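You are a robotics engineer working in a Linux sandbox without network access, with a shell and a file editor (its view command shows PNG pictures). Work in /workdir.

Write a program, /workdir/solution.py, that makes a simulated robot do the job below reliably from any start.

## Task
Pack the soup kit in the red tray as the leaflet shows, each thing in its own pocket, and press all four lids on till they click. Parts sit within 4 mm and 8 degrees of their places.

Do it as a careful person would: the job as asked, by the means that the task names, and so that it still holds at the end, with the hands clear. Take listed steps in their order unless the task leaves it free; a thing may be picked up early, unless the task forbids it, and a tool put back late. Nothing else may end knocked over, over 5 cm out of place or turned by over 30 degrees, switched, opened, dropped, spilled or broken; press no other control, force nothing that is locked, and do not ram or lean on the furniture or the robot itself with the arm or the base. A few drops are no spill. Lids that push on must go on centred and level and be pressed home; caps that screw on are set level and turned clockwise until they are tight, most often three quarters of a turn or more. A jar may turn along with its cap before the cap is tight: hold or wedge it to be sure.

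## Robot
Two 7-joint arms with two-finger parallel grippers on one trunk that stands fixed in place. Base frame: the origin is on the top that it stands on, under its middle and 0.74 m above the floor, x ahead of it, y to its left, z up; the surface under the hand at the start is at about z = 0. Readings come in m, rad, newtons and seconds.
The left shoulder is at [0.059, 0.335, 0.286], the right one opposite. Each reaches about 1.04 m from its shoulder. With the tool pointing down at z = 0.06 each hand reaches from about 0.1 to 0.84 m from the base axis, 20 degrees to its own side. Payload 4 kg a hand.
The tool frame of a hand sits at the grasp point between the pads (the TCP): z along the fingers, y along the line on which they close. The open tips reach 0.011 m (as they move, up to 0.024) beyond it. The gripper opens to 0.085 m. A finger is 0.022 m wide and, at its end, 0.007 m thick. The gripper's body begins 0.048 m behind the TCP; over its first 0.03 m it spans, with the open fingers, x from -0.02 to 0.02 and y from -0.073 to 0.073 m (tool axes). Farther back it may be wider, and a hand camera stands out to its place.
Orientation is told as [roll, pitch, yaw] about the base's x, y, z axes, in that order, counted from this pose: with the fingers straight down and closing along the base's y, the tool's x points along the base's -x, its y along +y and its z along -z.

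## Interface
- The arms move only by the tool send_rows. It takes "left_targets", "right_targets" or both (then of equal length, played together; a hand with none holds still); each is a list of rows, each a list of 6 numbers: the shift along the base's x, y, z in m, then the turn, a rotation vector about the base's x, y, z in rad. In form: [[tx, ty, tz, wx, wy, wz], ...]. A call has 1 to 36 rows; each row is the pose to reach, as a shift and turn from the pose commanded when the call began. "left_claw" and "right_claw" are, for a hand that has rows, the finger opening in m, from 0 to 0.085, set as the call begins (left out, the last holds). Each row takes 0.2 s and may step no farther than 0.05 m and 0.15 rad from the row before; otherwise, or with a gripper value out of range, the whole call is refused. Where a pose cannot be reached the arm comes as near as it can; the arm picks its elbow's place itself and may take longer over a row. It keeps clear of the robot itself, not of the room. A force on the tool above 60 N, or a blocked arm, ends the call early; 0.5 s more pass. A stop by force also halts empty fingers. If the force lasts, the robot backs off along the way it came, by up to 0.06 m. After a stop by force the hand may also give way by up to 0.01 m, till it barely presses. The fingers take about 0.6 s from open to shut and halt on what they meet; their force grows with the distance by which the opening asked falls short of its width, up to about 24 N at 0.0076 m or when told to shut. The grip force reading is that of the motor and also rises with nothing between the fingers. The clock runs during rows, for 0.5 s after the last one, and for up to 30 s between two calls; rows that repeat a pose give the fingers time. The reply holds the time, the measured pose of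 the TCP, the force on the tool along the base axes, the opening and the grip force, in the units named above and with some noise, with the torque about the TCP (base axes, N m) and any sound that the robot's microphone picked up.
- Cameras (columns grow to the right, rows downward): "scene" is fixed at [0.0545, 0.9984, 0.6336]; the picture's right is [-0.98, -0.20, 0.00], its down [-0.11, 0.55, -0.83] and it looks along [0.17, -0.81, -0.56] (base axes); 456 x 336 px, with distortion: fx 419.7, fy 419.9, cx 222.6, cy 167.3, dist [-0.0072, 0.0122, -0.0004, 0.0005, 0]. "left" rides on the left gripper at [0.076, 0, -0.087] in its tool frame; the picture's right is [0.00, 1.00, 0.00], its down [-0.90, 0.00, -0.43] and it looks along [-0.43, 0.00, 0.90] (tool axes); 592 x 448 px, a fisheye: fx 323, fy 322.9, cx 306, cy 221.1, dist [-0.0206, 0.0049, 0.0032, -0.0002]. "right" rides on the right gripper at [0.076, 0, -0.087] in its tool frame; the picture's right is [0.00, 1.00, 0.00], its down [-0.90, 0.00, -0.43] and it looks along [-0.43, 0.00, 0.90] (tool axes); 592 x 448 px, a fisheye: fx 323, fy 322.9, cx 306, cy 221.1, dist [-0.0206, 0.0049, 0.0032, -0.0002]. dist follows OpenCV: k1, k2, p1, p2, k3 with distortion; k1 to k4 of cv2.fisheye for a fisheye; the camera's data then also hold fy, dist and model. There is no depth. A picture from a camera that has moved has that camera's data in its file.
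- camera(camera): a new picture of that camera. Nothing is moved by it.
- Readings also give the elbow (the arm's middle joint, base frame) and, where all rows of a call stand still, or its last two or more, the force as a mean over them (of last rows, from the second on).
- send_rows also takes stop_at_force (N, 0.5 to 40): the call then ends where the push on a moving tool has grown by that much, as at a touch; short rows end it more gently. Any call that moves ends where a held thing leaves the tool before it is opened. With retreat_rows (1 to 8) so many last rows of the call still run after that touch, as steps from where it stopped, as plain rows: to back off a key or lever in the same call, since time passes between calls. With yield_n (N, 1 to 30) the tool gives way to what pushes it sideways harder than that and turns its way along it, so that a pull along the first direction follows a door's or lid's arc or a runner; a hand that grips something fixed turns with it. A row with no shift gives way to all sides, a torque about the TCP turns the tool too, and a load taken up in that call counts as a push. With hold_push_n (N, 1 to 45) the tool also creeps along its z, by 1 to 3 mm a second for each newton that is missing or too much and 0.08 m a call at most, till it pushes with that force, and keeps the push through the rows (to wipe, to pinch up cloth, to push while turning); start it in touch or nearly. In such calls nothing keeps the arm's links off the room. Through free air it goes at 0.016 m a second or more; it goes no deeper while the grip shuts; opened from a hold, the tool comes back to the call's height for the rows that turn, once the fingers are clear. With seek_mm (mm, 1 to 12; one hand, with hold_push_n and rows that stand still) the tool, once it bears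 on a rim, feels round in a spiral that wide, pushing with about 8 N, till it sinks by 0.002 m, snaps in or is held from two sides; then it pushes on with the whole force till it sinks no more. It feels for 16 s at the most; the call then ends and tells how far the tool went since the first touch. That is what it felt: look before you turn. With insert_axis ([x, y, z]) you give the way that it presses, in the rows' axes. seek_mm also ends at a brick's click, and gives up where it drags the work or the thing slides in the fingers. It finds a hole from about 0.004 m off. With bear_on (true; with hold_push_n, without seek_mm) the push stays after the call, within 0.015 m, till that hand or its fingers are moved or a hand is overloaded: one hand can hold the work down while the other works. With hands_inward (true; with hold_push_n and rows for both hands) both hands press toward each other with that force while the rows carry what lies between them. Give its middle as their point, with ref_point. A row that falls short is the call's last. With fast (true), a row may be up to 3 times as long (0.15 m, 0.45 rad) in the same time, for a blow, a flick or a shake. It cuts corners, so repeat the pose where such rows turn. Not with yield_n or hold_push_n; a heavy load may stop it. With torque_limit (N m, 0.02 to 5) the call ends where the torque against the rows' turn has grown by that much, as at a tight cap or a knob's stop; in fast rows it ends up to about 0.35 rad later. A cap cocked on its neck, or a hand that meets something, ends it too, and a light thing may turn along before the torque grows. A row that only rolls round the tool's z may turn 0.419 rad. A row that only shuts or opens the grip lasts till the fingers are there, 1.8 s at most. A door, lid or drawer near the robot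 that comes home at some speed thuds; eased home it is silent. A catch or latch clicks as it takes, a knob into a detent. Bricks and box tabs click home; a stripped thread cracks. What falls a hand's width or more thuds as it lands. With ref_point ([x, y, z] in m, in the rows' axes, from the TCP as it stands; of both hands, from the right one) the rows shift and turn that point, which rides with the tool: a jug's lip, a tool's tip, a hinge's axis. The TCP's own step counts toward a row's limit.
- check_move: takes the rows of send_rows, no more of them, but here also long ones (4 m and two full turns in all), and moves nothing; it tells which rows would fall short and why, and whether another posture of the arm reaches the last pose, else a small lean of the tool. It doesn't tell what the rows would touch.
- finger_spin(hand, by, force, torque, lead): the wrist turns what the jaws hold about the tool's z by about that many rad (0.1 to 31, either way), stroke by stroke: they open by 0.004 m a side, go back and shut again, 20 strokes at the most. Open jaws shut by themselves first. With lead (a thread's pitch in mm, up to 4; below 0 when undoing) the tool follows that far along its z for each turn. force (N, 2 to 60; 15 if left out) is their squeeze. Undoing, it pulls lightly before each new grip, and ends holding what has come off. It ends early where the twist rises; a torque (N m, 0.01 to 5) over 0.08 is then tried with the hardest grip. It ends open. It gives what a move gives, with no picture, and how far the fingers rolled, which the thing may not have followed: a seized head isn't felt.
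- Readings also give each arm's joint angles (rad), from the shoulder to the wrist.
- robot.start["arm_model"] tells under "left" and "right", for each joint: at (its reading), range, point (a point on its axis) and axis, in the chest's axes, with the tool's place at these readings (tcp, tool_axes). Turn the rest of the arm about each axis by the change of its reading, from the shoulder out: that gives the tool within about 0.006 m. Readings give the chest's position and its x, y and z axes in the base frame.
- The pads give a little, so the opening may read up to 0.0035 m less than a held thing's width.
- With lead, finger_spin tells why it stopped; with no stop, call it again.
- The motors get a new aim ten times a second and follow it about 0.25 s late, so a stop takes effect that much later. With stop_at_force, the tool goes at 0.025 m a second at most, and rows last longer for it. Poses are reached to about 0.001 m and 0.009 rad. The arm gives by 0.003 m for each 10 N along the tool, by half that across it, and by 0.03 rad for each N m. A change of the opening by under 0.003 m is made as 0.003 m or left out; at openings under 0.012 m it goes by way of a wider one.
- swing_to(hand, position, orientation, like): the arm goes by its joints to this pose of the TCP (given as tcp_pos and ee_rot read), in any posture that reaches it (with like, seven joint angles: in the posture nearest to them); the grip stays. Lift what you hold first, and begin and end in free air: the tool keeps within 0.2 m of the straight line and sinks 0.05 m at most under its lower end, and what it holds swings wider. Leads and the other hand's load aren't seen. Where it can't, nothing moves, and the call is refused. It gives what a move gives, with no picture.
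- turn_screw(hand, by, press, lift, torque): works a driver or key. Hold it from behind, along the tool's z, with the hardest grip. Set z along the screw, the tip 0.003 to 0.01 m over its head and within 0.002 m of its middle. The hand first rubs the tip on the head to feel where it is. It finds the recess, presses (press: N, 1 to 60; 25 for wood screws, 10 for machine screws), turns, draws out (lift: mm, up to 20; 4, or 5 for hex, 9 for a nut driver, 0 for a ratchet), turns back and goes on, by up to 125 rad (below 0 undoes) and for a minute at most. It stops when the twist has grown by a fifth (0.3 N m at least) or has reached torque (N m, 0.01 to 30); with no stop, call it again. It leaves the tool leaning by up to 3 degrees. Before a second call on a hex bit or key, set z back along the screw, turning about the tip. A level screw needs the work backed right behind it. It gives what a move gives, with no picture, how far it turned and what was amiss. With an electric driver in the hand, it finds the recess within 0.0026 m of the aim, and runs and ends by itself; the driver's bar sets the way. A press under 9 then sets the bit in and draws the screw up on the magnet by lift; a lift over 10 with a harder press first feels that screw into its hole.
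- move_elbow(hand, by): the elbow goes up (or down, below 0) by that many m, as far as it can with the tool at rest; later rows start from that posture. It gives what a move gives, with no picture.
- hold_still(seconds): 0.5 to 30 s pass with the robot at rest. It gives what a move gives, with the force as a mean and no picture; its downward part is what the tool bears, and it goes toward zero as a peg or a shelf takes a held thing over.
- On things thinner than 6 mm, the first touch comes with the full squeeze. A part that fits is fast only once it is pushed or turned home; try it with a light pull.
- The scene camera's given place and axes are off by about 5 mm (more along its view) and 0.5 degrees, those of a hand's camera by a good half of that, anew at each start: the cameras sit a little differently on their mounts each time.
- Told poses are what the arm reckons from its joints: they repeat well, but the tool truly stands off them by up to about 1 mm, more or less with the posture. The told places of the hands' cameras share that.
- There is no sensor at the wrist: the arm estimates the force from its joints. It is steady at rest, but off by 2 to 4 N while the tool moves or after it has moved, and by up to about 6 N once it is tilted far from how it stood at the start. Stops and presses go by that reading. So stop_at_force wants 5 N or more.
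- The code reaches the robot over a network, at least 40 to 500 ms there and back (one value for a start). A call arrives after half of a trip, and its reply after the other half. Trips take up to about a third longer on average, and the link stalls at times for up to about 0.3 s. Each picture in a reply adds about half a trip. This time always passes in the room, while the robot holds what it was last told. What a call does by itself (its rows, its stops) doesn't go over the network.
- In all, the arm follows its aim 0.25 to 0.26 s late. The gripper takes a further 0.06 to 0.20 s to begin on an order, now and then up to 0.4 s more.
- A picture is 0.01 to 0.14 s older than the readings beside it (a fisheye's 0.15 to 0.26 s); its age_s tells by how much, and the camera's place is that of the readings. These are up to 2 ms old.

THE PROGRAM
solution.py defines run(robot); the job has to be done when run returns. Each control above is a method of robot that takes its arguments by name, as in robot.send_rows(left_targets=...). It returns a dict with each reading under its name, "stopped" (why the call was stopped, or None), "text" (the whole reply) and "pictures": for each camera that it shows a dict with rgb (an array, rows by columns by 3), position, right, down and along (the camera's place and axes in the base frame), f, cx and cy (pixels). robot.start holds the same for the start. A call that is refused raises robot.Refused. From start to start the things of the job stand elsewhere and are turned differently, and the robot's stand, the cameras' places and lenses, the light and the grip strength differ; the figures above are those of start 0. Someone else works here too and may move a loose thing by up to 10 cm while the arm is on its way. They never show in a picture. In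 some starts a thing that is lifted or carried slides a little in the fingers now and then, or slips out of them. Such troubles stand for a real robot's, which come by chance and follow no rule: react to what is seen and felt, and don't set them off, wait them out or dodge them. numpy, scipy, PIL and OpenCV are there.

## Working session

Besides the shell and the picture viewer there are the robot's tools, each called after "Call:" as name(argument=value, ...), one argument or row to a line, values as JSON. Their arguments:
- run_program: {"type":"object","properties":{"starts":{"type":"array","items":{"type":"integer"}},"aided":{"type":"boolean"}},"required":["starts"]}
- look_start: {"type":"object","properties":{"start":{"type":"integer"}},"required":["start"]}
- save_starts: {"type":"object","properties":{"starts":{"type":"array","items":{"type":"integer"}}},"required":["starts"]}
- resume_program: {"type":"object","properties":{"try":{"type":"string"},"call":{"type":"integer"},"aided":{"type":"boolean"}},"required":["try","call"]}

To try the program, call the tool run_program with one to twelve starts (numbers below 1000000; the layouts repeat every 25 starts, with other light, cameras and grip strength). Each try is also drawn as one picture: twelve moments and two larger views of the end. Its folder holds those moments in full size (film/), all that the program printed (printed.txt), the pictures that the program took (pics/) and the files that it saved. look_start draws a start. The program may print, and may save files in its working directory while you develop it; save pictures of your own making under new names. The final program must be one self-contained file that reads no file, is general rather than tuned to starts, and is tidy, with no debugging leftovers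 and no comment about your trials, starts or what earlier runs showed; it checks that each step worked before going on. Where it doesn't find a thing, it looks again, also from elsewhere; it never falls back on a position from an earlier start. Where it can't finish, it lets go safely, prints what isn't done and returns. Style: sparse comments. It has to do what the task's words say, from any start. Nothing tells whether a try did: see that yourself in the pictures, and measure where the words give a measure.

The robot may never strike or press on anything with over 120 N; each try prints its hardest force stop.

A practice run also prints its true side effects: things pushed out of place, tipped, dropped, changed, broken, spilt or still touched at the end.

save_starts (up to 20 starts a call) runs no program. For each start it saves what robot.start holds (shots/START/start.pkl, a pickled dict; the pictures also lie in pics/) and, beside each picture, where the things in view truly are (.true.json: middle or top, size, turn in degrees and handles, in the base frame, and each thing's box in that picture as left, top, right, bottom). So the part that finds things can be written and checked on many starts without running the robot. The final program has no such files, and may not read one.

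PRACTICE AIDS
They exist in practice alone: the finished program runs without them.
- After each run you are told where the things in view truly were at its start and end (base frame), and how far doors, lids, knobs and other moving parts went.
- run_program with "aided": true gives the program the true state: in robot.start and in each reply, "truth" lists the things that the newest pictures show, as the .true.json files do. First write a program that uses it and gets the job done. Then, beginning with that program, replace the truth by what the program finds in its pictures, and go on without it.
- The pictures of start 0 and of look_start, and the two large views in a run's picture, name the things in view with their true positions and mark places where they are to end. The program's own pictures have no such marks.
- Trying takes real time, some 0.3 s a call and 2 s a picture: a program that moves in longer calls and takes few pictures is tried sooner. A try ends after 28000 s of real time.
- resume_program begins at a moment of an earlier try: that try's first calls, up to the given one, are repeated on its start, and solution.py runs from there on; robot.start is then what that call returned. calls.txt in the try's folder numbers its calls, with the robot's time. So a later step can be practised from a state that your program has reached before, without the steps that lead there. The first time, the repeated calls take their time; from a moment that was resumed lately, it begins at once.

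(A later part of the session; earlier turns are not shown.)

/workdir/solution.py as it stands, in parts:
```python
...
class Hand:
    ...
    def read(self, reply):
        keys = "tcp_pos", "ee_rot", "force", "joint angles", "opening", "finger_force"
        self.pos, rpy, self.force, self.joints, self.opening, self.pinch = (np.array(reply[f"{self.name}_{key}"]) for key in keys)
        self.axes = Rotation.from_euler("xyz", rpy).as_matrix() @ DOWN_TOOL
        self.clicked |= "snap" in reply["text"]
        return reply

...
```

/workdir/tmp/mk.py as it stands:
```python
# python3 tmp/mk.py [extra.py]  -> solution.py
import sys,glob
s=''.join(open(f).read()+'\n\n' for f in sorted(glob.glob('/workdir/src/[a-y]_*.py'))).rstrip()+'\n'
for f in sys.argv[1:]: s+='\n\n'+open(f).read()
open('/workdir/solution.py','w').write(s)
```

```bash
cd /workdir; cat src/e_plan.py
```

```text
# ---------------------------------------------------------------- planning

CARRY = 0.062
SPINS = np.arange(24) * PI / 12


@dataclass(eq=False)
class Grasp:
    """How a thing is held: its middle in the tool frame, and the tool's axes in its own frame."""
    hand: Hand
    kind: Kind
    offset: np.ndarray
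    axes: np.ndarray

    def tool(self, pos, frame):
        axes = frame @ self.axes
        return pos - axes @ self.offset, axes

    def points(self):
        """Corners of the held thing in the tool frame."""
        if self.kind is HANDLE:
            return self.offset + (box_points(-COVER_HALF, COVER_HALF, 0.06) - 0.016 * UP) @ self.axes
        return self.offset + self.kind.corners @ self.axes


def angle_between(a, b):
    return np.arccos(np.clip((np.einsum("...ij,...ij", a, b) - 1) / 2, -1, 1))


def slant(axes):
    return np.arccos(np.clip(-axes[..., 2, 2], -1, 1))


def held_width(kind):
    return kind.width - 0.0025 * kind.soft


def spread(kind, tight):
    return kind.width + (0.012 if not tight or kind is HANDLE else 0.004 if kind.form == "round" and not kind.soft else 0.003)


def alike(thing):
    """All the frames of a thing that can't be told from its own."""
    kind = thing.kind
    if kind.form != "box":
        return yawed(np.arctan2(thing.axes[1, 2], thing.axes[0, 2]) * (thing.tilt > 0.01)) @ pitched(thing.tilt) @ yawed(SPINS)
    frames = thing.axes @ yawed(SPINS[::12 if kind is HANDLE else 6])
    return np.vstack([frames, frames @ pitched(PI)]) if kind is TOFU else frames


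def pose_cost(world, hand, pos, axes, finger_points, without=None):
    """Zero for an easy pose, more as the joints or the room get tight, infinite if it can't be taken."""
    tips = pos + finger_points @ axes.T
    if world.height_of(tips) < 0.001:
        return np.inf
    slack = hand.slack(pos, axes)
    gap = world.room_round(tips, without)
    inside = world.in_tray(tips[tips[:, 2].argmin()]) > 0
    if slack < 0.04 or gap < (0.0003 if inside else -0.003):
        return np.inf
    body = pos + BODY @ axes.T
    room = min(world.height_of(body), world.room_round(body), world.to_fixtures(np.vstack([tips[::3], body])).min())
    if room < 0.004:
        return np.inf
    wanted = 0.003 if inside else 0.006
    return 6 * max(0.2 - slack, 0) + 800 * max(wanted - gap, 0) + 1500 * max(0.001 - gap, 0) + 150 * max(0.025 - room, 0)


def cheapest(options, rate, bound=np.inf):
    """The (cost, option) with the least sum of its own first entry and its rating, or (inf, None)."""
    best = np.inf, None
    for option in sorted(options, key=lambda option: option[0]):
        if option[0] >= min(best[0], bound):
            break
        cost = option[0] + rate(*option[1:])
        if cost < min(best[0], bound):
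            best = cost, option[1:]
    return best


def seat_options(world, index):
    """(cost, middle, frame) of the ways to hold a thing as it is let go in its pocket."""
    seat = world.seats[index]
    kind = seat.kind
    if kind.form == "ball":
        inward = unit(np.sign(np.r_[world.tray[:2] - seat.pos[:2], 0]))
        # Where the fingers find no room beside it, a ball is let go just over its pocket.
        return [(600 * shift + 200 * rise, seat.pos + shift * inward + rise * UP, frame)
                for rise in (0, 0.026) for shift in (0, 0.001, 0.002) for frame in yawed(SPINS)]
    frames = [frame for frame in alike(seat) if frame[2, 2] > 0]
    options = [(0, seat.pos, frame) for frame in frames]
    if kind is TOFU:  # rolled away from a wall, the outer finger clears it
        for roll in (0.24, -0.24, 0.32, -0.32):
            for frame in frames @ turn([roll, 0, 0]):
                rise = kind.half[0] * np.sin(abs(roll))
                options.append((4 * abs(roll), seat.pos + kind.half[2] * (frame[:, 2] - UP) + rise * UP, frame))
    return options


def spare_options(world, thing):
    """Ways to set a thing down on the mat: upright, or else on its side if that is as far as one grasp can turn it."""
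    kind = thing.kind
    tilts = [0, kind.lying, -kind.lying] if thing.tilt > 1.2 else [0]
    return [(0.5 * rank + 12 * abs(tilt), np.r_[spot[:2], MAT_TOP - np.min(kind.corners @ frame[2])], frame)
            for rank, spot in enumerate(world.free_spots(thing)) for tilt in tilts for frame in yawed(SPINS) @ pitched(tilt)]


def plan_put(world, grasp, options, like, without=None, bound=np.inf):
    """(cost, (TCP, axes)) of the best way to let go, lifted as far as the fingertips need."""
    kind = grasp.kind
    points = fingers(held_width(kind), spread(kind, True))
    lowest = 0.0 if kind in SEAT_HEIGHT else 0.001
    poses = []
    for cost, middle, frame in options:
        pos, axes = grasp.tool(middle, frame)
        floor = POCKET_TOP if world.in_tray(middle) > 0 else MAT_TOP
        lift = max(lowest, floor + 0.0012 - pos[2] - np.min(points @ axes[2]))
        if lift < 0.006:
            cost += 200 * (lift - lowest) + 3 * slant(axes) ** 2 + 0.25 * angle_between(axes, like)
            poses.append((cost, pos + lift * UP, axes))
    return cheapest(poses, lambda pos, axes: pose_cost(world, grasp.hand, pos, axes, points, without), bound)


def plan_transfer(world, hands, thing, options, pitches, failed):
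    """(cost, grasp, TCP and axes for the pick) of the best way to take a thing to one of the options."""
    kind, frames = thing.kind, alike(thing)
    points = fingers(held_width(kind), spread(kind, world.in_tray(thing.pos) > 0))
    styles = [(2 * rank + 0.7 * k + 0.04 * side ** 2 * (1 + 2 * kind.soft) + 0.001 * abs(pitch), hand, depth, side, pitch)
              for rank, hand in zip((0, 0.25), hands) for k, depth in enumerate(kind.depths)
              for side in (0, 3, -3, 6, -6) for pitch in pitches]
    best = np.inf, None, None
    for prior, hand, depth, side, pitch in sorted(styles, key=lambda style: style[0]):
        offset = np.array([side / 1000, 0, tip_reach(held_width(kind)) - depth / 1000])
        grasp = Grasp(hand, kind, offset, tool_axes(0, np.radians(pitch)))
        places, turns = grasp.tool(thing.pos, frames)
        costs = prior + 5 * slant(turns) ** 2 + 3 * abs(turns[:, 2, 1]) + 0.25 * angle_between(turns, hand.axes)
        costs += sum(1.5 * (angle_between(turns, axes) < 0.4) for who, axes in failed if who is hand)
        picks = [pick for pick in zip(costs, places, turns) if slant(pick[2]) < 0.96]
        cost, pick = cheapest(picks, lambda pos, axes: pose_cost(world, hand, pos, axes, points, thing), best[0])
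        if pick:
            cost += plan_put(world, grasp, options, pick[1], thing, best[0] - cost)[0]
            if cost < best[0]:
                best = cost, grasp, pick
    return best


def plan_look(world, hand, target, toward, like, load):
    """A pose whose camera sees the target from near the given direction, with the tool turned like the given one."""
    points = np.vstack([fingers(float(hand.opening)), load])
    yaws = yawed(heading(like @ DOWN_TOOL) + SPINS)
    options = []
    for pitch in (0,) if len(load) else (0, 0.3, -0.3, 0.6, -0.6):
        for axes in yaws @ tool_axes(0, pitch):
            bottom = np.min(np.vstack([points, BODY]) @ axes[2]) - CAMERA_AT @ axes[2]
            for off in (0, 0.2, 0.42):
                back = axes @ [np.sin(off), 0, -np.cos(off)]
                for more in (0, 0.05):
                    distance = max(0.17, (CARRY - bottom - target[2]) / back[2]) + more
                    cost = 6 * length(back - toward) + abs(pitch) + 0.8 * angle_between(axes, like) + 20 * more
                    options.append((cost, target + distance * back - axes @ CAMERA_AT, axes))
    pose = cheapest(options, lambda pos, axes: pose_cost(world, hand, pos, axes, points))[1]
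    if pose is None:
        raise Trouble("no place to look from")
    return pose


def plan_route(world, hand, pos, axes, load):
    """Poses that lead up, across and down: straight, or turning in the free lane down the table's middle."""
    points = np.vstack([fingers(float(hand.opening))[::4], load])

    def ways_out(pos, axes):
        top = np.r_[pos[:2], max(pos[2], CARRY - np.min(np.vstack([points, BODY]) @ axes[2]))]
        lane = np.r_[np.clip(pos[0], 0.33, 0.40), top[1:]]
        home = np.r_[lane[0], hand.side * max(hand.side * pos[1], -0.18), top[2]]
        return [[(p, axes) for p in way] for way in ([top], [top, lane], [top, home])]

    def rate(route):
        legs = [hand.way(a, b, 0.04, 0.3) for a, b in zip(route, route[1:])]
        costs = [min(pose_cost(world, hand, *pose, points), 50) for leg in legs for pose in zip(*leg)]
        return max(costs[:-1], default=0)

    routes = [out + back[::-1] for out in ways_out(hand.pos, hand.axes) for back in ways_out(pos, axes)]
    options = [(0.1 * len(route) + 2 * length(np.diff([p for p, _ in route], axis=0)).sum(), route) for route in routes]
    return cheapest(options, rate)[1][0] + [(pos, axes)]
```

```bash
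cd /workdir; cat src/f_job.py
```

```text
# ---------------------------------------------------------------- the job

# Camera place, quarter turns and pitch of the pictures that cover the table.
SURVEY = {"right": [((0.40, -0.20), 3), ((0.24, -0.12), 3), ((0.24, 0.14), 3), ((0.36, 0.22), 1), ((0.22, 0.06), 1),
                    ((0.25, -0.18), 1), ((0.32, -0.36), 1)],
          "left": [((0.36, 0.28), 3), ((0.33, 0.50), 3), ((0.46, 0.50), 1), ((0.33, 0.42), 1)]}
PARKED = {"left": (np.array([0.33, 0.54, 0.30]), tool_axes(-PI / 2, 0.1)), "right": (np.array([0.40, -0.40, 0.30]), tool_axes(PI))}
NOTHING = np.zeros((0, 3))
LIMIT = 12


class Packer:
    def __init__(self, robot):
        self.robot = robot
        self.left, self.right = Hand(robot, "left"), Hand(robot, "right")
        self.hand = self.left
        self.world, self.held, self.packed = None, None, set()
        self.taken, self.failed, self.misses = None, [], []

    # moving

    def hands(self):
        return [self.hand, self.left if self.hand is self.right else self.right]

    def load(self):
        return self.held.points() if self.held else NOTHING

    def travel(self, pos, axes, hand=None):
        hand = hand or self.hand
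        for stop in plan_route(self.world, hand, pos, axes, self.load() if hand is self.hand else NOTHING):
            if length(stop[0] - hand.pos) > 0.002 or angle_between(stop[1], hand.axes) > 0.02:
                hand.move(*stop, step=0.02 if self.held else 0.035)
                hand.raise_elbow()
        if length(pos - hand.pos) > 0.003:
            hand.move(pos, axes)
        if length(pos - hand.pos) > 0.006:
            raise Trouble("the arm falls short of its aim")

    def use(self, hand):
        if hand is not self.hand:
            self.travel(*PARKED[self.hand.name])
            self.hand = hand

    def above(self, pos, axes, along=UP):
        """The pose drawn back till hand and load clear the tray's rim."""
        points = np.vstack([fingers(float(self.hand.opening)), self.load()])
        return pos + along * max(CARRY - pos[2] - np.min(points @ axes[2]), 0.025) / along[2]

    # looking

    def look_at(self, target, toward=UP, like=None):
        like = self.hand.axes if like is None else like
        self.travel(*plan_look(self.world, self.hand, target, toward, like, self.load()))
        return self.hand.look(self.world.tray)

    def overview(self, hand, shift):
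        views = []
        for xy, quarters in SURVEY[hand.name]:
            axes = tool_axes(-quarters * PI / 2, 0.25)
            hand.swing(np.r_[xy, 0.32] + shift - axes @ CAMERA_AT, axes)
            views.append(hand.look())
        return views

    def calibrate(self, hand, tray):
        """Finds how the camera sits on the hand from pictures of the tray all round."""
        views = []
        for k in range(4):
            axes = tool_axes(-PI / 2 * (k + (hand is self.left)))
            for back, side, z in ((0.06, 0.0, 0.19), (0.12, 0.08 * (-1) ** k, 0.30)):
                pos = np.r_[min(tray[0], 0.39), tray[1], z] + axes @ ([back, side, 0] - CAMERA_AT)
                hand.swing(pos, axes)
                views.append(hand.look())
        if not hand.mount.any() and fit_tray(views, tray, calibrate=True) is None:
            raise Trouble("the tray was lost from sight")
        return views

    def survey(self, shift):
        """Looks over the whole table with both hands and finds everything afresh."""
        if self.world:
            self.travel(*PARKED[self.hand.name])
        for hand in (self.left, self.right):
            hand.grip(0.085)
        self.left.swing(*PARKED["left"])
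        views, tray = [self.left.look()], None
        for hand in (self.right, self.left):
            self.hand = hand
            if hand is self.right:
                views += self.overview(hand, shift)
                tray = find_tray(views)
                if tray is None and self.world:
                    tray = self.world.tray
                if tray is None:
                    raise Trouble("the tray is not in sight")
            if hand is self.right or not hand.mount.any():
                views += self.calibrate(hand, tray)
            if hand is self.left:
                views += self.overview(hand, shift)
            else:
                hand.swing(*PARKED[hand.name])
        for view in views:
            view.mount(view.hand.mount)
        tray = fit_tray(views[1:], tray)
        if tray is None:
            raise Trouble("the tray is not in sight")
        for view in views:
            view.tray = tray
        world = World(views, tray, self.packed)
        world.loose = world.find_handle(views, AREA)
        kinds = [POCKETS[index][0] for index in self.missing()[:-1]]
        world.loose += world.detect(views, AREA, kinds, world.lumps(views), self.misses)
        self.world = world
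        for index, thing in product(self.missing()[:-1], world.loose):
            seat = world.seats[index]
            in_place = length(thing.pos - seat.pos) < 0.003 and angle_between(alike(thing), seat.axes).min() < 0.135
            if thing.kind is seat.kind and thing.kind is not POT_LID and in_place:
                world.loose.remove(thing)
                self.packed.add(index)

    def missing(self):
        return [index for index in range(len(POCKETS)) if index not in self.packed]

    def track_tray(self, views):
        tray = fit_tray(views, self.world.tray)
        if tray is None:
            raise Trouble("the tray has moved")
        self.world.set_tray(tray)

    def locate(self, thing, like):
        """Measures a loose thing from straight above, and from the sides if it may not lie flat."""
        world = self.world
        views = [self.look_at(thing.pos, like=like)]
        if thing.kind is HANDLE:
            found = world.judge(thing, views, (3, 3, 0, 0, 0, 3))
        else:
            uneven = thing.tilt > 0.1 or np.ptp(world.ground(thing.pos + ring(12) * 0.028)) > 0.005
            at_tray = world.in_tray(thing.pos) > -0.03
            if uneven and thing.kind.form != "ball" or at_tray:
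                out = thing.axes[:, 2]
                sides = ring(4 if thing.tilt > 0.8 else 2) @ yawed(np.arctan2(out[1], out[0])).T
                views += [self.look_at(thing.pos, unit(UP + 0.75 * side)) for side in sides]
            found = world.identify(thing.kind, thing.pos, views)
            if at_tray:
                found = max(found, world.rummage(thing.kind, thing.pos, views), key=by_score)
        if found.score < (0.15 if thing.kind.patches else 0.25):
            raise Trouble(f"the {thing.kind.name} is not where it was")
        thing.pos, thing.axes, thing.score = found.pos, found.axes, found.score
        world.note_strays(views[0], thing.pos)

    def inspect(self, index):
        world = self.world
        inward = unit(np.r_[world.tray[:2] - world.seats[index].pos[:2], 0])
        views = [self.look_at(world.seats[index].pos, toward) for toward in (UP, unit(UP + 0.45 * inward))]
        self.track_tray(views)
        self.check_pocket(index, views, 0.003)

    def inspect_all(self):
        """Checks all the food once more before the tray is shut."""
        world, views = self.world, []
        indices = sorted(self.packed)[6:]
        for pos in (world.seats[index].pos for index in indices):
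            if all(unit(view.pos - pos)[2] < 0.93 for view in world.best_views(views, pos)):
                views.append(self.look_at(pos))
        self.track_tray(views)
        for index in indices:
            self.check_pocket(index, world.best_views(views, world.seats[index].pos, 3), 0.004)

    def check_pocket(self, index, views, tolerance):
        """Counts the pocket as packed, or a thing that sits badly in it as loose again."""
        world, seat = self.world, self.world.seats[index]
        kind = seat.kind
        lean, spin = 5 * (kind.form != "ball"), 3 * (kind is TOFU)
        flat = fit(seat, views, (2, 2, 0, 0, 0, spin))
        free = fit(flat, views, (1.5, 1.5, 3, lean, lean, spin))
        off = length(flat.pos - seat.pos)
        self.packed.discard(index)
        if free.score - 0.6 * colour_miss(free, views) < 0.3:
            raise Trouble(f"the {kind.name} is not in its pocket")
        if free.score > flat.score + 0.1:
            world.loose.append(free)
        elif off > 0.005 or off > tolerance and plan_transfer(world, self.hands(), flat, seat_options(world, index), [0], [])[1]:
            world.loose.append(flat)
        else:
            self.packed.add(index)
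        return flat

    def check_hold(self, view):
        hand, grasp = self.hand, self.held
        expected = Thing(grasp.kind, hand.pos + hand.axes @ grasp.offset, hand.axes @ grasp.axes.T)
        seen = fit(expected, [view], (0, 0, 3, 0, 0, 0))
        if seen.score < 0.28:
            raise Trouble(f"the {grasp.kind.name} is not where it was in the fingers")
        if length(seen.pos - expected.pos) > 0.0042:
            grasp.offset = (seen.pos - hand.pos) @ hand.axes
            raise Trouble(f"the {grasp.kind.name} has slid in the fingers")

    # handling

    def plan(self, thing, index, hands):
        """A grasp that takes the thing to its pocket, or else one that stands it upright on the mat first."""
        world, kind = self.world, thing.kind
        if thing.tilt < 0.1 and not (kind is POT_LID and world.in_tray(thing.pos) > -0.02):
            cost, grasp, pick = plan_transfer(world, hands, thing, seat_options(world, index), [0], self.failed)
            if grasp and pose_cost(world, grasp.hand, *pick, fingers(kind.width), thing) < 3:
                return grasp, pick, True
        pitches = [0, 12, -12, 24, -24, 34, -34, 45, -45] + [56, -56, 70, -70, 90, -90, 112, -112, 135, -135] * int(thing.tilt > 0.7)
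        cost, grasp, pick = plan_transfer(world, hands, thing, spare_options(world, thing), pitches, self.failed)
        return grasp, pick, False

    def drag(self, thing):
        """Draws a thing out of a corner of the tray, with the shut fingertips on its top."""
        world, hand = self.world, self.hand
        inward = unit(np.r_[world.tray[:2] - thing.pos[:2], 0])
        pos = thing.pos + tip_reach(0.0) * UP
        options = [(angle_between(axes, hand.axes), axes) for axes in yawed(SPINS) @ DOWN_TOOL]
        best = cheapest(options, lambda axes: pose_cost(world, hand, pos + 0.004 * UP, axes, fingers(0.0), thing))[1]
        if best:
            hand.grip(0.0)
            self.travel(self.above(pos, best[0]), best[0])
            hand.lower(pos, best[0], 0.001)
            hand.move(hand.pos + 0.002 * UP)
            hand.move(hand.pos + 0.025 * inward, step=0.003, stop_at_force=8)
            hand.move(self.above(hand.pos, hand.axes), step=0.005)

    def close_on(self, kind):
        """Lids are gripped hard, to be pressed on; food is held as lightly as will do."""
        hand = self.hand
        if kind in SEAT_HEIGHT:
            hand.grip(0.0)
        elif kind.form == "round" and not kind.soft:
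            hand.grip(kind.width - 0.006)
        else:
            hand.grip(kind.width + (0.0005 if kind.soft else 0.002))
            if hand.opening > kind.width + 0.004:
                raise Trouble(f"the {kind.name} lies askew in the fingers")
            hand.clasp(0.45 if kind.soft else 1.5, kind.width - 0.006)
        if not -0.006 < hand.opening - kind.width < 0.004 or hand.pinch < 0.3:
            raise Trouble(f"the {kind.name} was missed")

    def pick(self, thing, grasp, pos, axes):
        world, hand, kind = self.world, self.hand, thing.kind
        back = unit(UP - axes[2, 1] * axes[:, 1])
        hand.grip(spread(kind, world.in_tray(thing.pos) > 0))
        hover = self.above(pos, axes, back)
        self.travel(hover, axes)
        hand.settle(hover, axes)
        view = hand.look(world.tray)
        seen = fit(thing, [view], (2, 2, 0, 0, 0, 0))
        if seen.score < 0.15 or length(seen.pos - thing.pos) > 0.005:
            raise Trouble(f"the {kind.name} has moved")
        world.note_strays(view, thing.pos)
        tips = pos + fingers(float(hand.opening)) @ axes.T
        if any(distance_to(stray, tips).min() < 0 for stray in world.strays) or not hand.lower(pos, axes):
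            raise Trouble(f"something is in the way at the {kind.name}")
        hand.settle(pos, axes, 0.001)
        short = grasp.offset[2] - tip_reach(kind.width) + kind.depths[0] / 1000
        if kind is POT_LID and short > 0.003 and not hand.lower(pos - short * UP, axes, 0.001):
            hand.move(hand.pos + 0.001 * UP, axes)  # among the pockets the fingers get no deeper
        self.close_on(kind)
        world.loose.remove(thing)
        self.held = replace(grasp, offset=(thing.pos - hand.pos) @ hand.axes * [1, 0, 1])
        hand.move(self.above(pos, axes), axes, step=0.008)

    def bring(self, options):
        """Carries the held thing over the best of the options and returns the pose for letting go."""
        pose = plan_put(self.world, self.held, options, self.hand.axes)[1]
        if pose is None:
            raise Trouble(f"there is no room to set the {self.held.kind.name} down")
        hover = self.above(*pose)
        self.travel(hover, pose[1])
        self.hand.settle(hover, pose[1])
        return pose

    def let_go(self):
        hand, kind = self.hand, self.held.kind
        self.held = None
        hand.grip(spread(kind, True))
        hand.move(self.above(hand.pos, hand.axes, unit(UP - hand.axes[2, 1] * hand.axes[:, 1])), step=0.005)

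    def set_aside(self, thing):
        hand, grasp = self.hand, self.held
        options = [(0, thing.pos, thing.axes @ spin) for spin in yawed(SPINS[::12])] if thing.kind is HANDLE else spare_options(self.world, thing)
        pos, axes = self.bring(options)
        hand.lower(pos, axes)
        self.world.loose.append(Thing(thing.kind, pos + axes @ grasp.offset, axes @ grasp.axes.T))
        self.let_go()

    def aim(self, index):
        """Measures the held thing's place again, with the hand turned as it will be there."""
        world = self.world
        pose = plan_put(world, self.held, seat_options(world, index), self.hand.axes)[1]
        if pose is None:
            raise Trouble(f"there is no room for the {self.held.kind.name}")
        seat = world.seats[index]
        target = seat.pos if seat.kind is POT_LID else np.r_[(seat.pos[:2] + world.tray[:2]) / 2, 0.03]
        view = self.look_at(target, like=pose[1])
        self.check_hold(view)
        if seat.kind is POT_LID:
            pot = fit(world.seats[index - 3], [view], (2.5, 2.5, 0, 0, 0, 0))
            if pot.score < 0.3:
                raise Trouble("the pot has moved")
            world.set_tray(world.tray + (pot.pos - seat.pos) * [1, 1, 0])
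        else:
            self.track_tray([view])
        return seat_options(world, index)

    def turn_over(self):
        """Passes a pot lid to the other hand, which takes it from the far side."""
        giver, taker = self.hands()
        ready = {hand: (np.array([0.40, 0.30 * hand.side, 0.28]), tool_axes(yaw))
                 for hand, yaw in ((giver, -giver.side * PI / 2), (taker, PI))}
        level = {hand: turn([-hand.side * PI / 2, 0, 0]) @ axes for hand, (_, axes) in ready.items()}
        taker.grip(spread(POT_LID, False))
        for hand in ready:
            self.travel(*ready[hand], hand)
        giver.glide(ready[giver][0] * [1, 0, 1], level[giver])
        middle = giver.pos + giver.axes @ self.held.offset
        grasp = Grasp(taker, POT_LID, UP * self.held.offset[2], DOWN_TOOL)
        for back in (0.1, 0.02, 0, 0):
            taker.glide(middle - level[taker] @ (grasp.offset + back * UP), level[taker])
        taker.grip(0.0)
        giver.grip(spread(POT_LID, False))
        self.hand, self.held = taker, grasp
        giver.glide(giver.pos - 0.1 * giver.axes[:, 2], giver.axes)
        for hand in ready:
            hand.glide(*ready[hand])
        self.travel(*PARKED[giver.name], giver)

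    def put_in(self, index):
        hand = self.hand
        pos, axes = self.bring(self.aim(index))
        entry = pos + 0.010 * UP
        if hand.lower(entry, axes):
            hand.settle(entry, axes)
        hand.lower(pos, axes, 0.0015)
        if hand.pos[2] - pos[2] > 0.005:
            raise Trouble(f"the {self.held.kind.name} does not go into its pocket")
        self.let_go()
        self.inspect(index)

    def press_on(self, index):
        """Feels for the place where the lid sinks over the rim, and presses there till it clicks."""
        hand = self.hand
        hand.clicked, touches = False, []
        reach = 0.0022 if self.held.kind is HANDLE else 0.0014
        for way in np.vstack([ring(3), 1.5 * ring(3)]) * reach:  # feeling about can push the tray along, so aim afresh
            pos, axes = self.bring(self.aim(index))
            hand.lower(pos + UP * (max(touches, default=0.003) + 0.007), axes)
            for at in pos + np.outer([0, 1, -1], axes @ way):
                entry = at + UP * (max(touches, default=0.003) + 0.007)
                hand.move(hand.pos * [1, 1, 0] + UP * entry[2], axes)
                hand.settle(entry, axes, 0.0004)
                hand.lower(at + 0.003 * UP, axes, 0.001)
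                touches.append(hand.pos[2] - pos[2])
                if touches[-1] < max(0.0048, max(touches) - 0.0025):
                    for push in np.arange(0.003, 0.0085, 0.001):
                        if hand.clicked or hand.force[2] > 28:
                            break
                        hand.move(np.r_[at[:2], hand.pos[2] - push], axes, step=0.002)
                if hand.clicked:
                    self.packed.add(index)
                    return self.let_go()
            hand.move(self.above(pos, axes), axes, step=0.008)
        if self.held.kind is POT_LID and min(touches) > 0.0048:  # it lies on the rim with its top
            self.turn_over()
        raise Trouble(f"the {self.held.kind.name} does not go on")

    def transfer(self, index):
        world, kind = self.world, POCKETS[index][0]
        if not world.of(kind):
            raise Trouble(f"no {kind.name} is in sight")
        thing = self.taken = min(world.of(kind), key=lambda thing: length(thing.pos[:2] - world.tray[:2]))
        self.misses.append(thing)
        grasp, pick, direct = self.plan(thing, index, self.hands())
        self.use(grasp.hand if grasp else self.left if thing.pos[1] > 0.1 else self.right)
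        self.hand.grip(spread(kind, False))
        self.locate(thing, pick and pick[1])
        grasp, pick, direct = self.plan(thing, index, [self.hand])
        if grasp is None:
            if world.in_tray(thing.pos) > 0 and not kind.soft and kind is not HANDLE:
                self.drag(thing)
            raise Trouble(f"the {kind.name} is out of reach")
        self.failed.append((self.hand, pick[1]))
        self.pick(thing, grasp, *pick)
        self.misses.clear()
        if not direct:
            self.set_aside(thing)
        elif kind in SEAT_HEIGHT:
            self.press_on(index)
        else:
            self.put_in(index)
        self.failed.clear()

    def recover(self):
        """Sets down what is still held and draws the hand back."""
        hand = self.hand
        if self.held and hand.opening > self.held.kind.width - 0.008:
            try:
                self.set_aside(self.taken)
            except Trouble as trouble:
                print("Trouble:", trouble)
        self.held = None
        if self.world:
            if hand.pos[2] < 0.085:
                hand.grip(min(hand.opening + 0.005, 0.085))
            hand.move(self.above(hand.pos, hand.axes), step=0.008)

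    def work(self):
        known, troubles = False, 0
        for _ in range(80):
            if not self.missing() or troubles > LIMIT:
                break
            try:
                if not known:
                    self.recover()
                    self.survey(0.03 * min(troubles, 1) * ring(5)[2 * troubles % 5] * [0.5, 1, 0])
                    known = True
                if len(self.missing()) == 1 and not self.world.covered():
                    self.inspect_all()
                self.transfer(self.missing()[0])
            except (Trouble, self.robot.Refused) as trouble:
                print("Trouble:", trouble)
                known, troubles = False, troubles + 1
        try:
            self.recover()
            if self.world:
                self.travel(*PARKED[self.hand.name])
        except (Trouble, self.robot.Refused) as trouble:
            print("Trouble:", trouble)


def run(robot):
    packer = Packer(robot)
    packer.work()
    missing = [POCKETS[index][0].name for index in packer.missing()]
    print("Not done: " + ", ".join(missing) if missing else "The kit is packed and all four lids have clicked.")
```

```bash
cd /workdir; cat tmp/dbg.py
```

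```text
# ---- dev logging
import time as _time, traceback as _tb, pickle as _pk
_L = open("log.txt", "w")
_S = {"t": 0, "n": 0, "truth": {}, "depth": 0}
np.set_printoptions(precision=1, suppress=True, linewidth=200)
def _log(*a):
    print("%4d %6.1f" % (_S["n"], _S["t"]), " " * _S["depth"], *a, file=_L, flush=True)
def _fmt(x):
    if isinstance(x, Thing): return "<%s %s tilt %.0f yaw %.0f s%.2f>" % (x.kind.name, x.pos * 1000, np.degrees(x.tilt), np.degrees(heading(x.axes)), x.score)
    if isinstance(x, Grasp): return "<%s off %s pitch %.0f>" % (x.hand.name, x.offset * 1000, np.degrees(slant(x.axes)))
    if isinstance(x, Hand): return x.name
    if isinstance(x, View): return "view"
    if isinstance(x, np.ndarray) and x.shape == (3, 3): return "ax(yaw %.0f slant %.0f)" % (np.degrees(heading(x @ DOWN_TOOL)), np.degrees(slant(x)))
    if isinstance(x, np.ndarray): return str(x * 1000) if x.size < 8 else "arr"
    if isinstance(x, (list, tuple)): return "[" + ", ".join(map(_fmt, x[:4])) + ("..." if len(x) > 4 else "") + "]"
    if isinstance(x, float): return "%.4f" % x
    return str(x)
def _wrap(owner, name, after=None):
    f = owner[name] if isinstance(owner, dict) else getattr(owner, name)
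    def g(*a, **k):
        args = a if isinstance(owner, dict) else a[1:]
        if not after: _log(name, *map(_fmt, args))
        _S["depth"] += 1; c = _time.process_time()
        try: r = f(*a, **k)
        finally: _S["depth"] -= 1
        if after: _log(name, after(r, *a), "cpu %.1f" % (_time.process_time() - c) if _time.process_time() - c > 2 else "")
        return r
    owner.__setitem__(name, g) if isinstance(owner, dict) else setattr(owner, name, g)
def _state(h): return "at %s %s F %s open %.1f/%.1fN" % (h.pos * 1000, _fmt(h.axes), h.force, h.opening * 1000, h.pinch)
for _n in "survey transfer pick set_aside put_in press_on let_go inspect inspect_all recover use turn_over drag".split():
    _wrap(Packer, _n)
for _n in "plan bring".split():
    _wrap(Packer, _n, lambda r, *a: _fmt(r))
_wrap(Packer, "locate", lambda r, s, t, *a: _fmt(t) + _true(t))
_wrap(Packer, "track_tray", lambda r, s, *a: "%.1f %.1f %.2f" % (s.world.tray[0] * 1000, s.world.tray[1] * 1000, np.degrees(s.world.tray[2])))
_wrap(Hand, "lower", lambda r, s, p, *a: "%s to %s %s" % (r, p * 1000, _state(s)))
_wrap(Hand, "grip", lambda r, s, o: "%.1f -> %s" % (o * 1000, _state(s)))
_wrap(Hand, "settle", lambda r, s, p, *a: "err %s" % ((s.pos - p) * 1000))
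_route0 = plan_route
def plan_route(world, hand, pos, axes, load):
    r = _route0(world, hand, pos, axes, load)
    pts = np.vstack([fingers(float(hand.opening))[::4], load])
    c = [pose_cost(world, hand, *p, pts) for a, b in zip(r, r[1:-1]) for p in zip(*hand.way(a, b, 0.04, 0.3))]
    if max(c[:-1], default=0) > 8: _log("ROUTE cost", np.round(c, 1), _state(hand), "to", pos * 1000, _fmt(axes))
    return r
_fit0 = fit
def fit(thing, views, *a, **k):
    r = _fit0(thing, views, *a, **k)
    import sys
    who = sys._getframe(1).f_code.co_name
    if who not in ("judge", "find_mat"): _log("fit in", who, _fmt(r), "moved", (r.pos - thing.pos) * 1000, "colour %.2f" % colour_miss(r, views), _true(r))
    return r
def _true(t):
    T = [(length(np.array(p) - t.pos), n, p) for n, p in _S["truth"].values()]
    if not T: return ""
    d, n, p = min(T)
    return " | true %s %s" % (n, (np.array(p) - t.pos) * 1000) if d < 0.03 else ""
_detect0 = World.detect
def _detect(self, *a):
    r = _detect0(self, *a)
    if a[1] is not AREA:
        if r: _log("  strays", *map(_fmt, r))
        return r
    _log("  found", len(self.loose + r), "of", len(a[2]) + 1, " ".join("%s(%d,%d,%d)%s%.2f" % ("".join(w[:2] for w in t.kind.name.split()), *t.pos * 1000, "t%d " % np.degrees(t.tilt) if t.tilt > .05 else "", t.score) for t in self.loose + r))
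    import pickle
    pickle.dump(dict(tray=self.tray, mat=self.mat, cloth=self.cloth, packed=self.packed, leaf=(self.leaflet.pos, self.leaflet.axes), loose=[(t.kind.name, t.pos, t.axes) for t in self.loose + r]), open("world%d.pkl" % _S["n"], "wb"))
    return r
World.detect = _detect
class _Robot:
    def __init__(s, r): s.r = r; s.start = r.start; s.Refused = r.Refused
    def __getattr__(s, name):
        def call(**k):
            _S["n"] += 1
            try: rep = getattr(s.r, name)(**k)
            except s.Refused as e:
                _log("REFUSED", name, e); raise
            _S["t"] = rep.get("t", _S["t"])
            if rep.get("truth") and name == "camera":
                _S["all"] = [{k: o.get(k) for k in ("name", "centre", "yaw", "tilt")} for o in rep["truth"]]
                _S["truth"] = {i: (o["name"], o.get("centre")) for i, o in enumerate(rep["truth"]) if isinstance(o, dict) and (o.get("centre"))}
            g = _P[0].held if _P else None
            if g and rep.get("truth") and name == "send_rows":
                n_ = g.hand.name; ax = Rotation.from_euler("xyz", rep[n_ + "_ee_rot"]).as_matrix() @ DOWN_TOOL
                c = np.array(rep[n_ + "_tcp_pos"]) + ax @ g.offset
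                o = min(rep["truth"], key=lambda o: length(np.array(o["centre"]) - c)); d = (np.array(o["centre"]) - c) @ ax * 1000
                if length(d) < 20 and length(d - _S.get("slide", 0 * d)) > 2: _log("SLIDE", o["name"], d, "tilt", o["tilt"]); _S["slide"] = d
            if not g: _S.pop("slide", None)
            if rep.get("stopped") and "as much as was asked" not in rep["stopped"]: _log("STOPPED", rep["stopped"])
            if rep.get("heard"): _log("HEARD", rep["heard"])
            extra = [l for l in rep["text"].splitlines() if l.strip() and not l.startswith(("t:", "left_", "right_", "chest")) and "joints allow" not in l]
            if extra and name not in ("camera", "move_elbow"): print(_S["n"], name, extra, file=_X, flush=True)
            return rep
        return call
_X = open("texts.txt", "w")
import json as _json
_V = open("views.jsonl", "w")
_look0 = Hand.look
def _look(h, *a):
    v = _look0(h, *a)
    print(_json.dumps(dict(n=_S["n"], hand=h.name, pos=h.pos.tolist(), axes=h.axes.tolist(), opening=float(h.opening), gain=h.gain.tolist(), mount=h.mount.tolist(), truth=_S.get("all"),
          held=_P[0].held and [_P[0].held.kind.name, _P[0].held.offset.tolist(), _P[0].held.axes.tolist()])), file=_V, flush=True)
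    g = _P[0].held
    if g and _S["truth"]:
        c = h.pos + h.axes @ g.offset
        d, n, p = min((length(np.array(p) - c), n, p) for n, p in _S["truth"].values())
        if d < 0.02: _log("held", n, "true offset in tool", (np.array(p) - c) @ h.axes * 1000, "open %.1f" % (h.opening * 1000))
    return v
Hand.look = _look
_P = []
_init0 = Packer.__init__
def _init(s, r):
    _init0(s, r); _P.append(s)
    if "_resume" in globals(): _resume(s)
Packer.__init__ = _init
_print0 = print
_run0 = run
def run(robot):
    globals()["print"] = lambda *a, **k: _print0(*a, **k) if "file" in k else (_print0(_S["n"], *a), _log("PRINT", *a))
    try: _run0(_Robot(robot))
    except Exception:
        _log(_tb.format_exc()); _print0(_tb.format_exc()[-600:])
    _print0("calls", _S["n"], "t", _S["t"], "cpu %.0f" % _time.process_time())
```

```bash
cd /workdir; python3 tmp/mk.py tmp/dbg.py; python3 -c "import ast;ast.parse(open('solution.py').read())"
```

```text
(no output)
```

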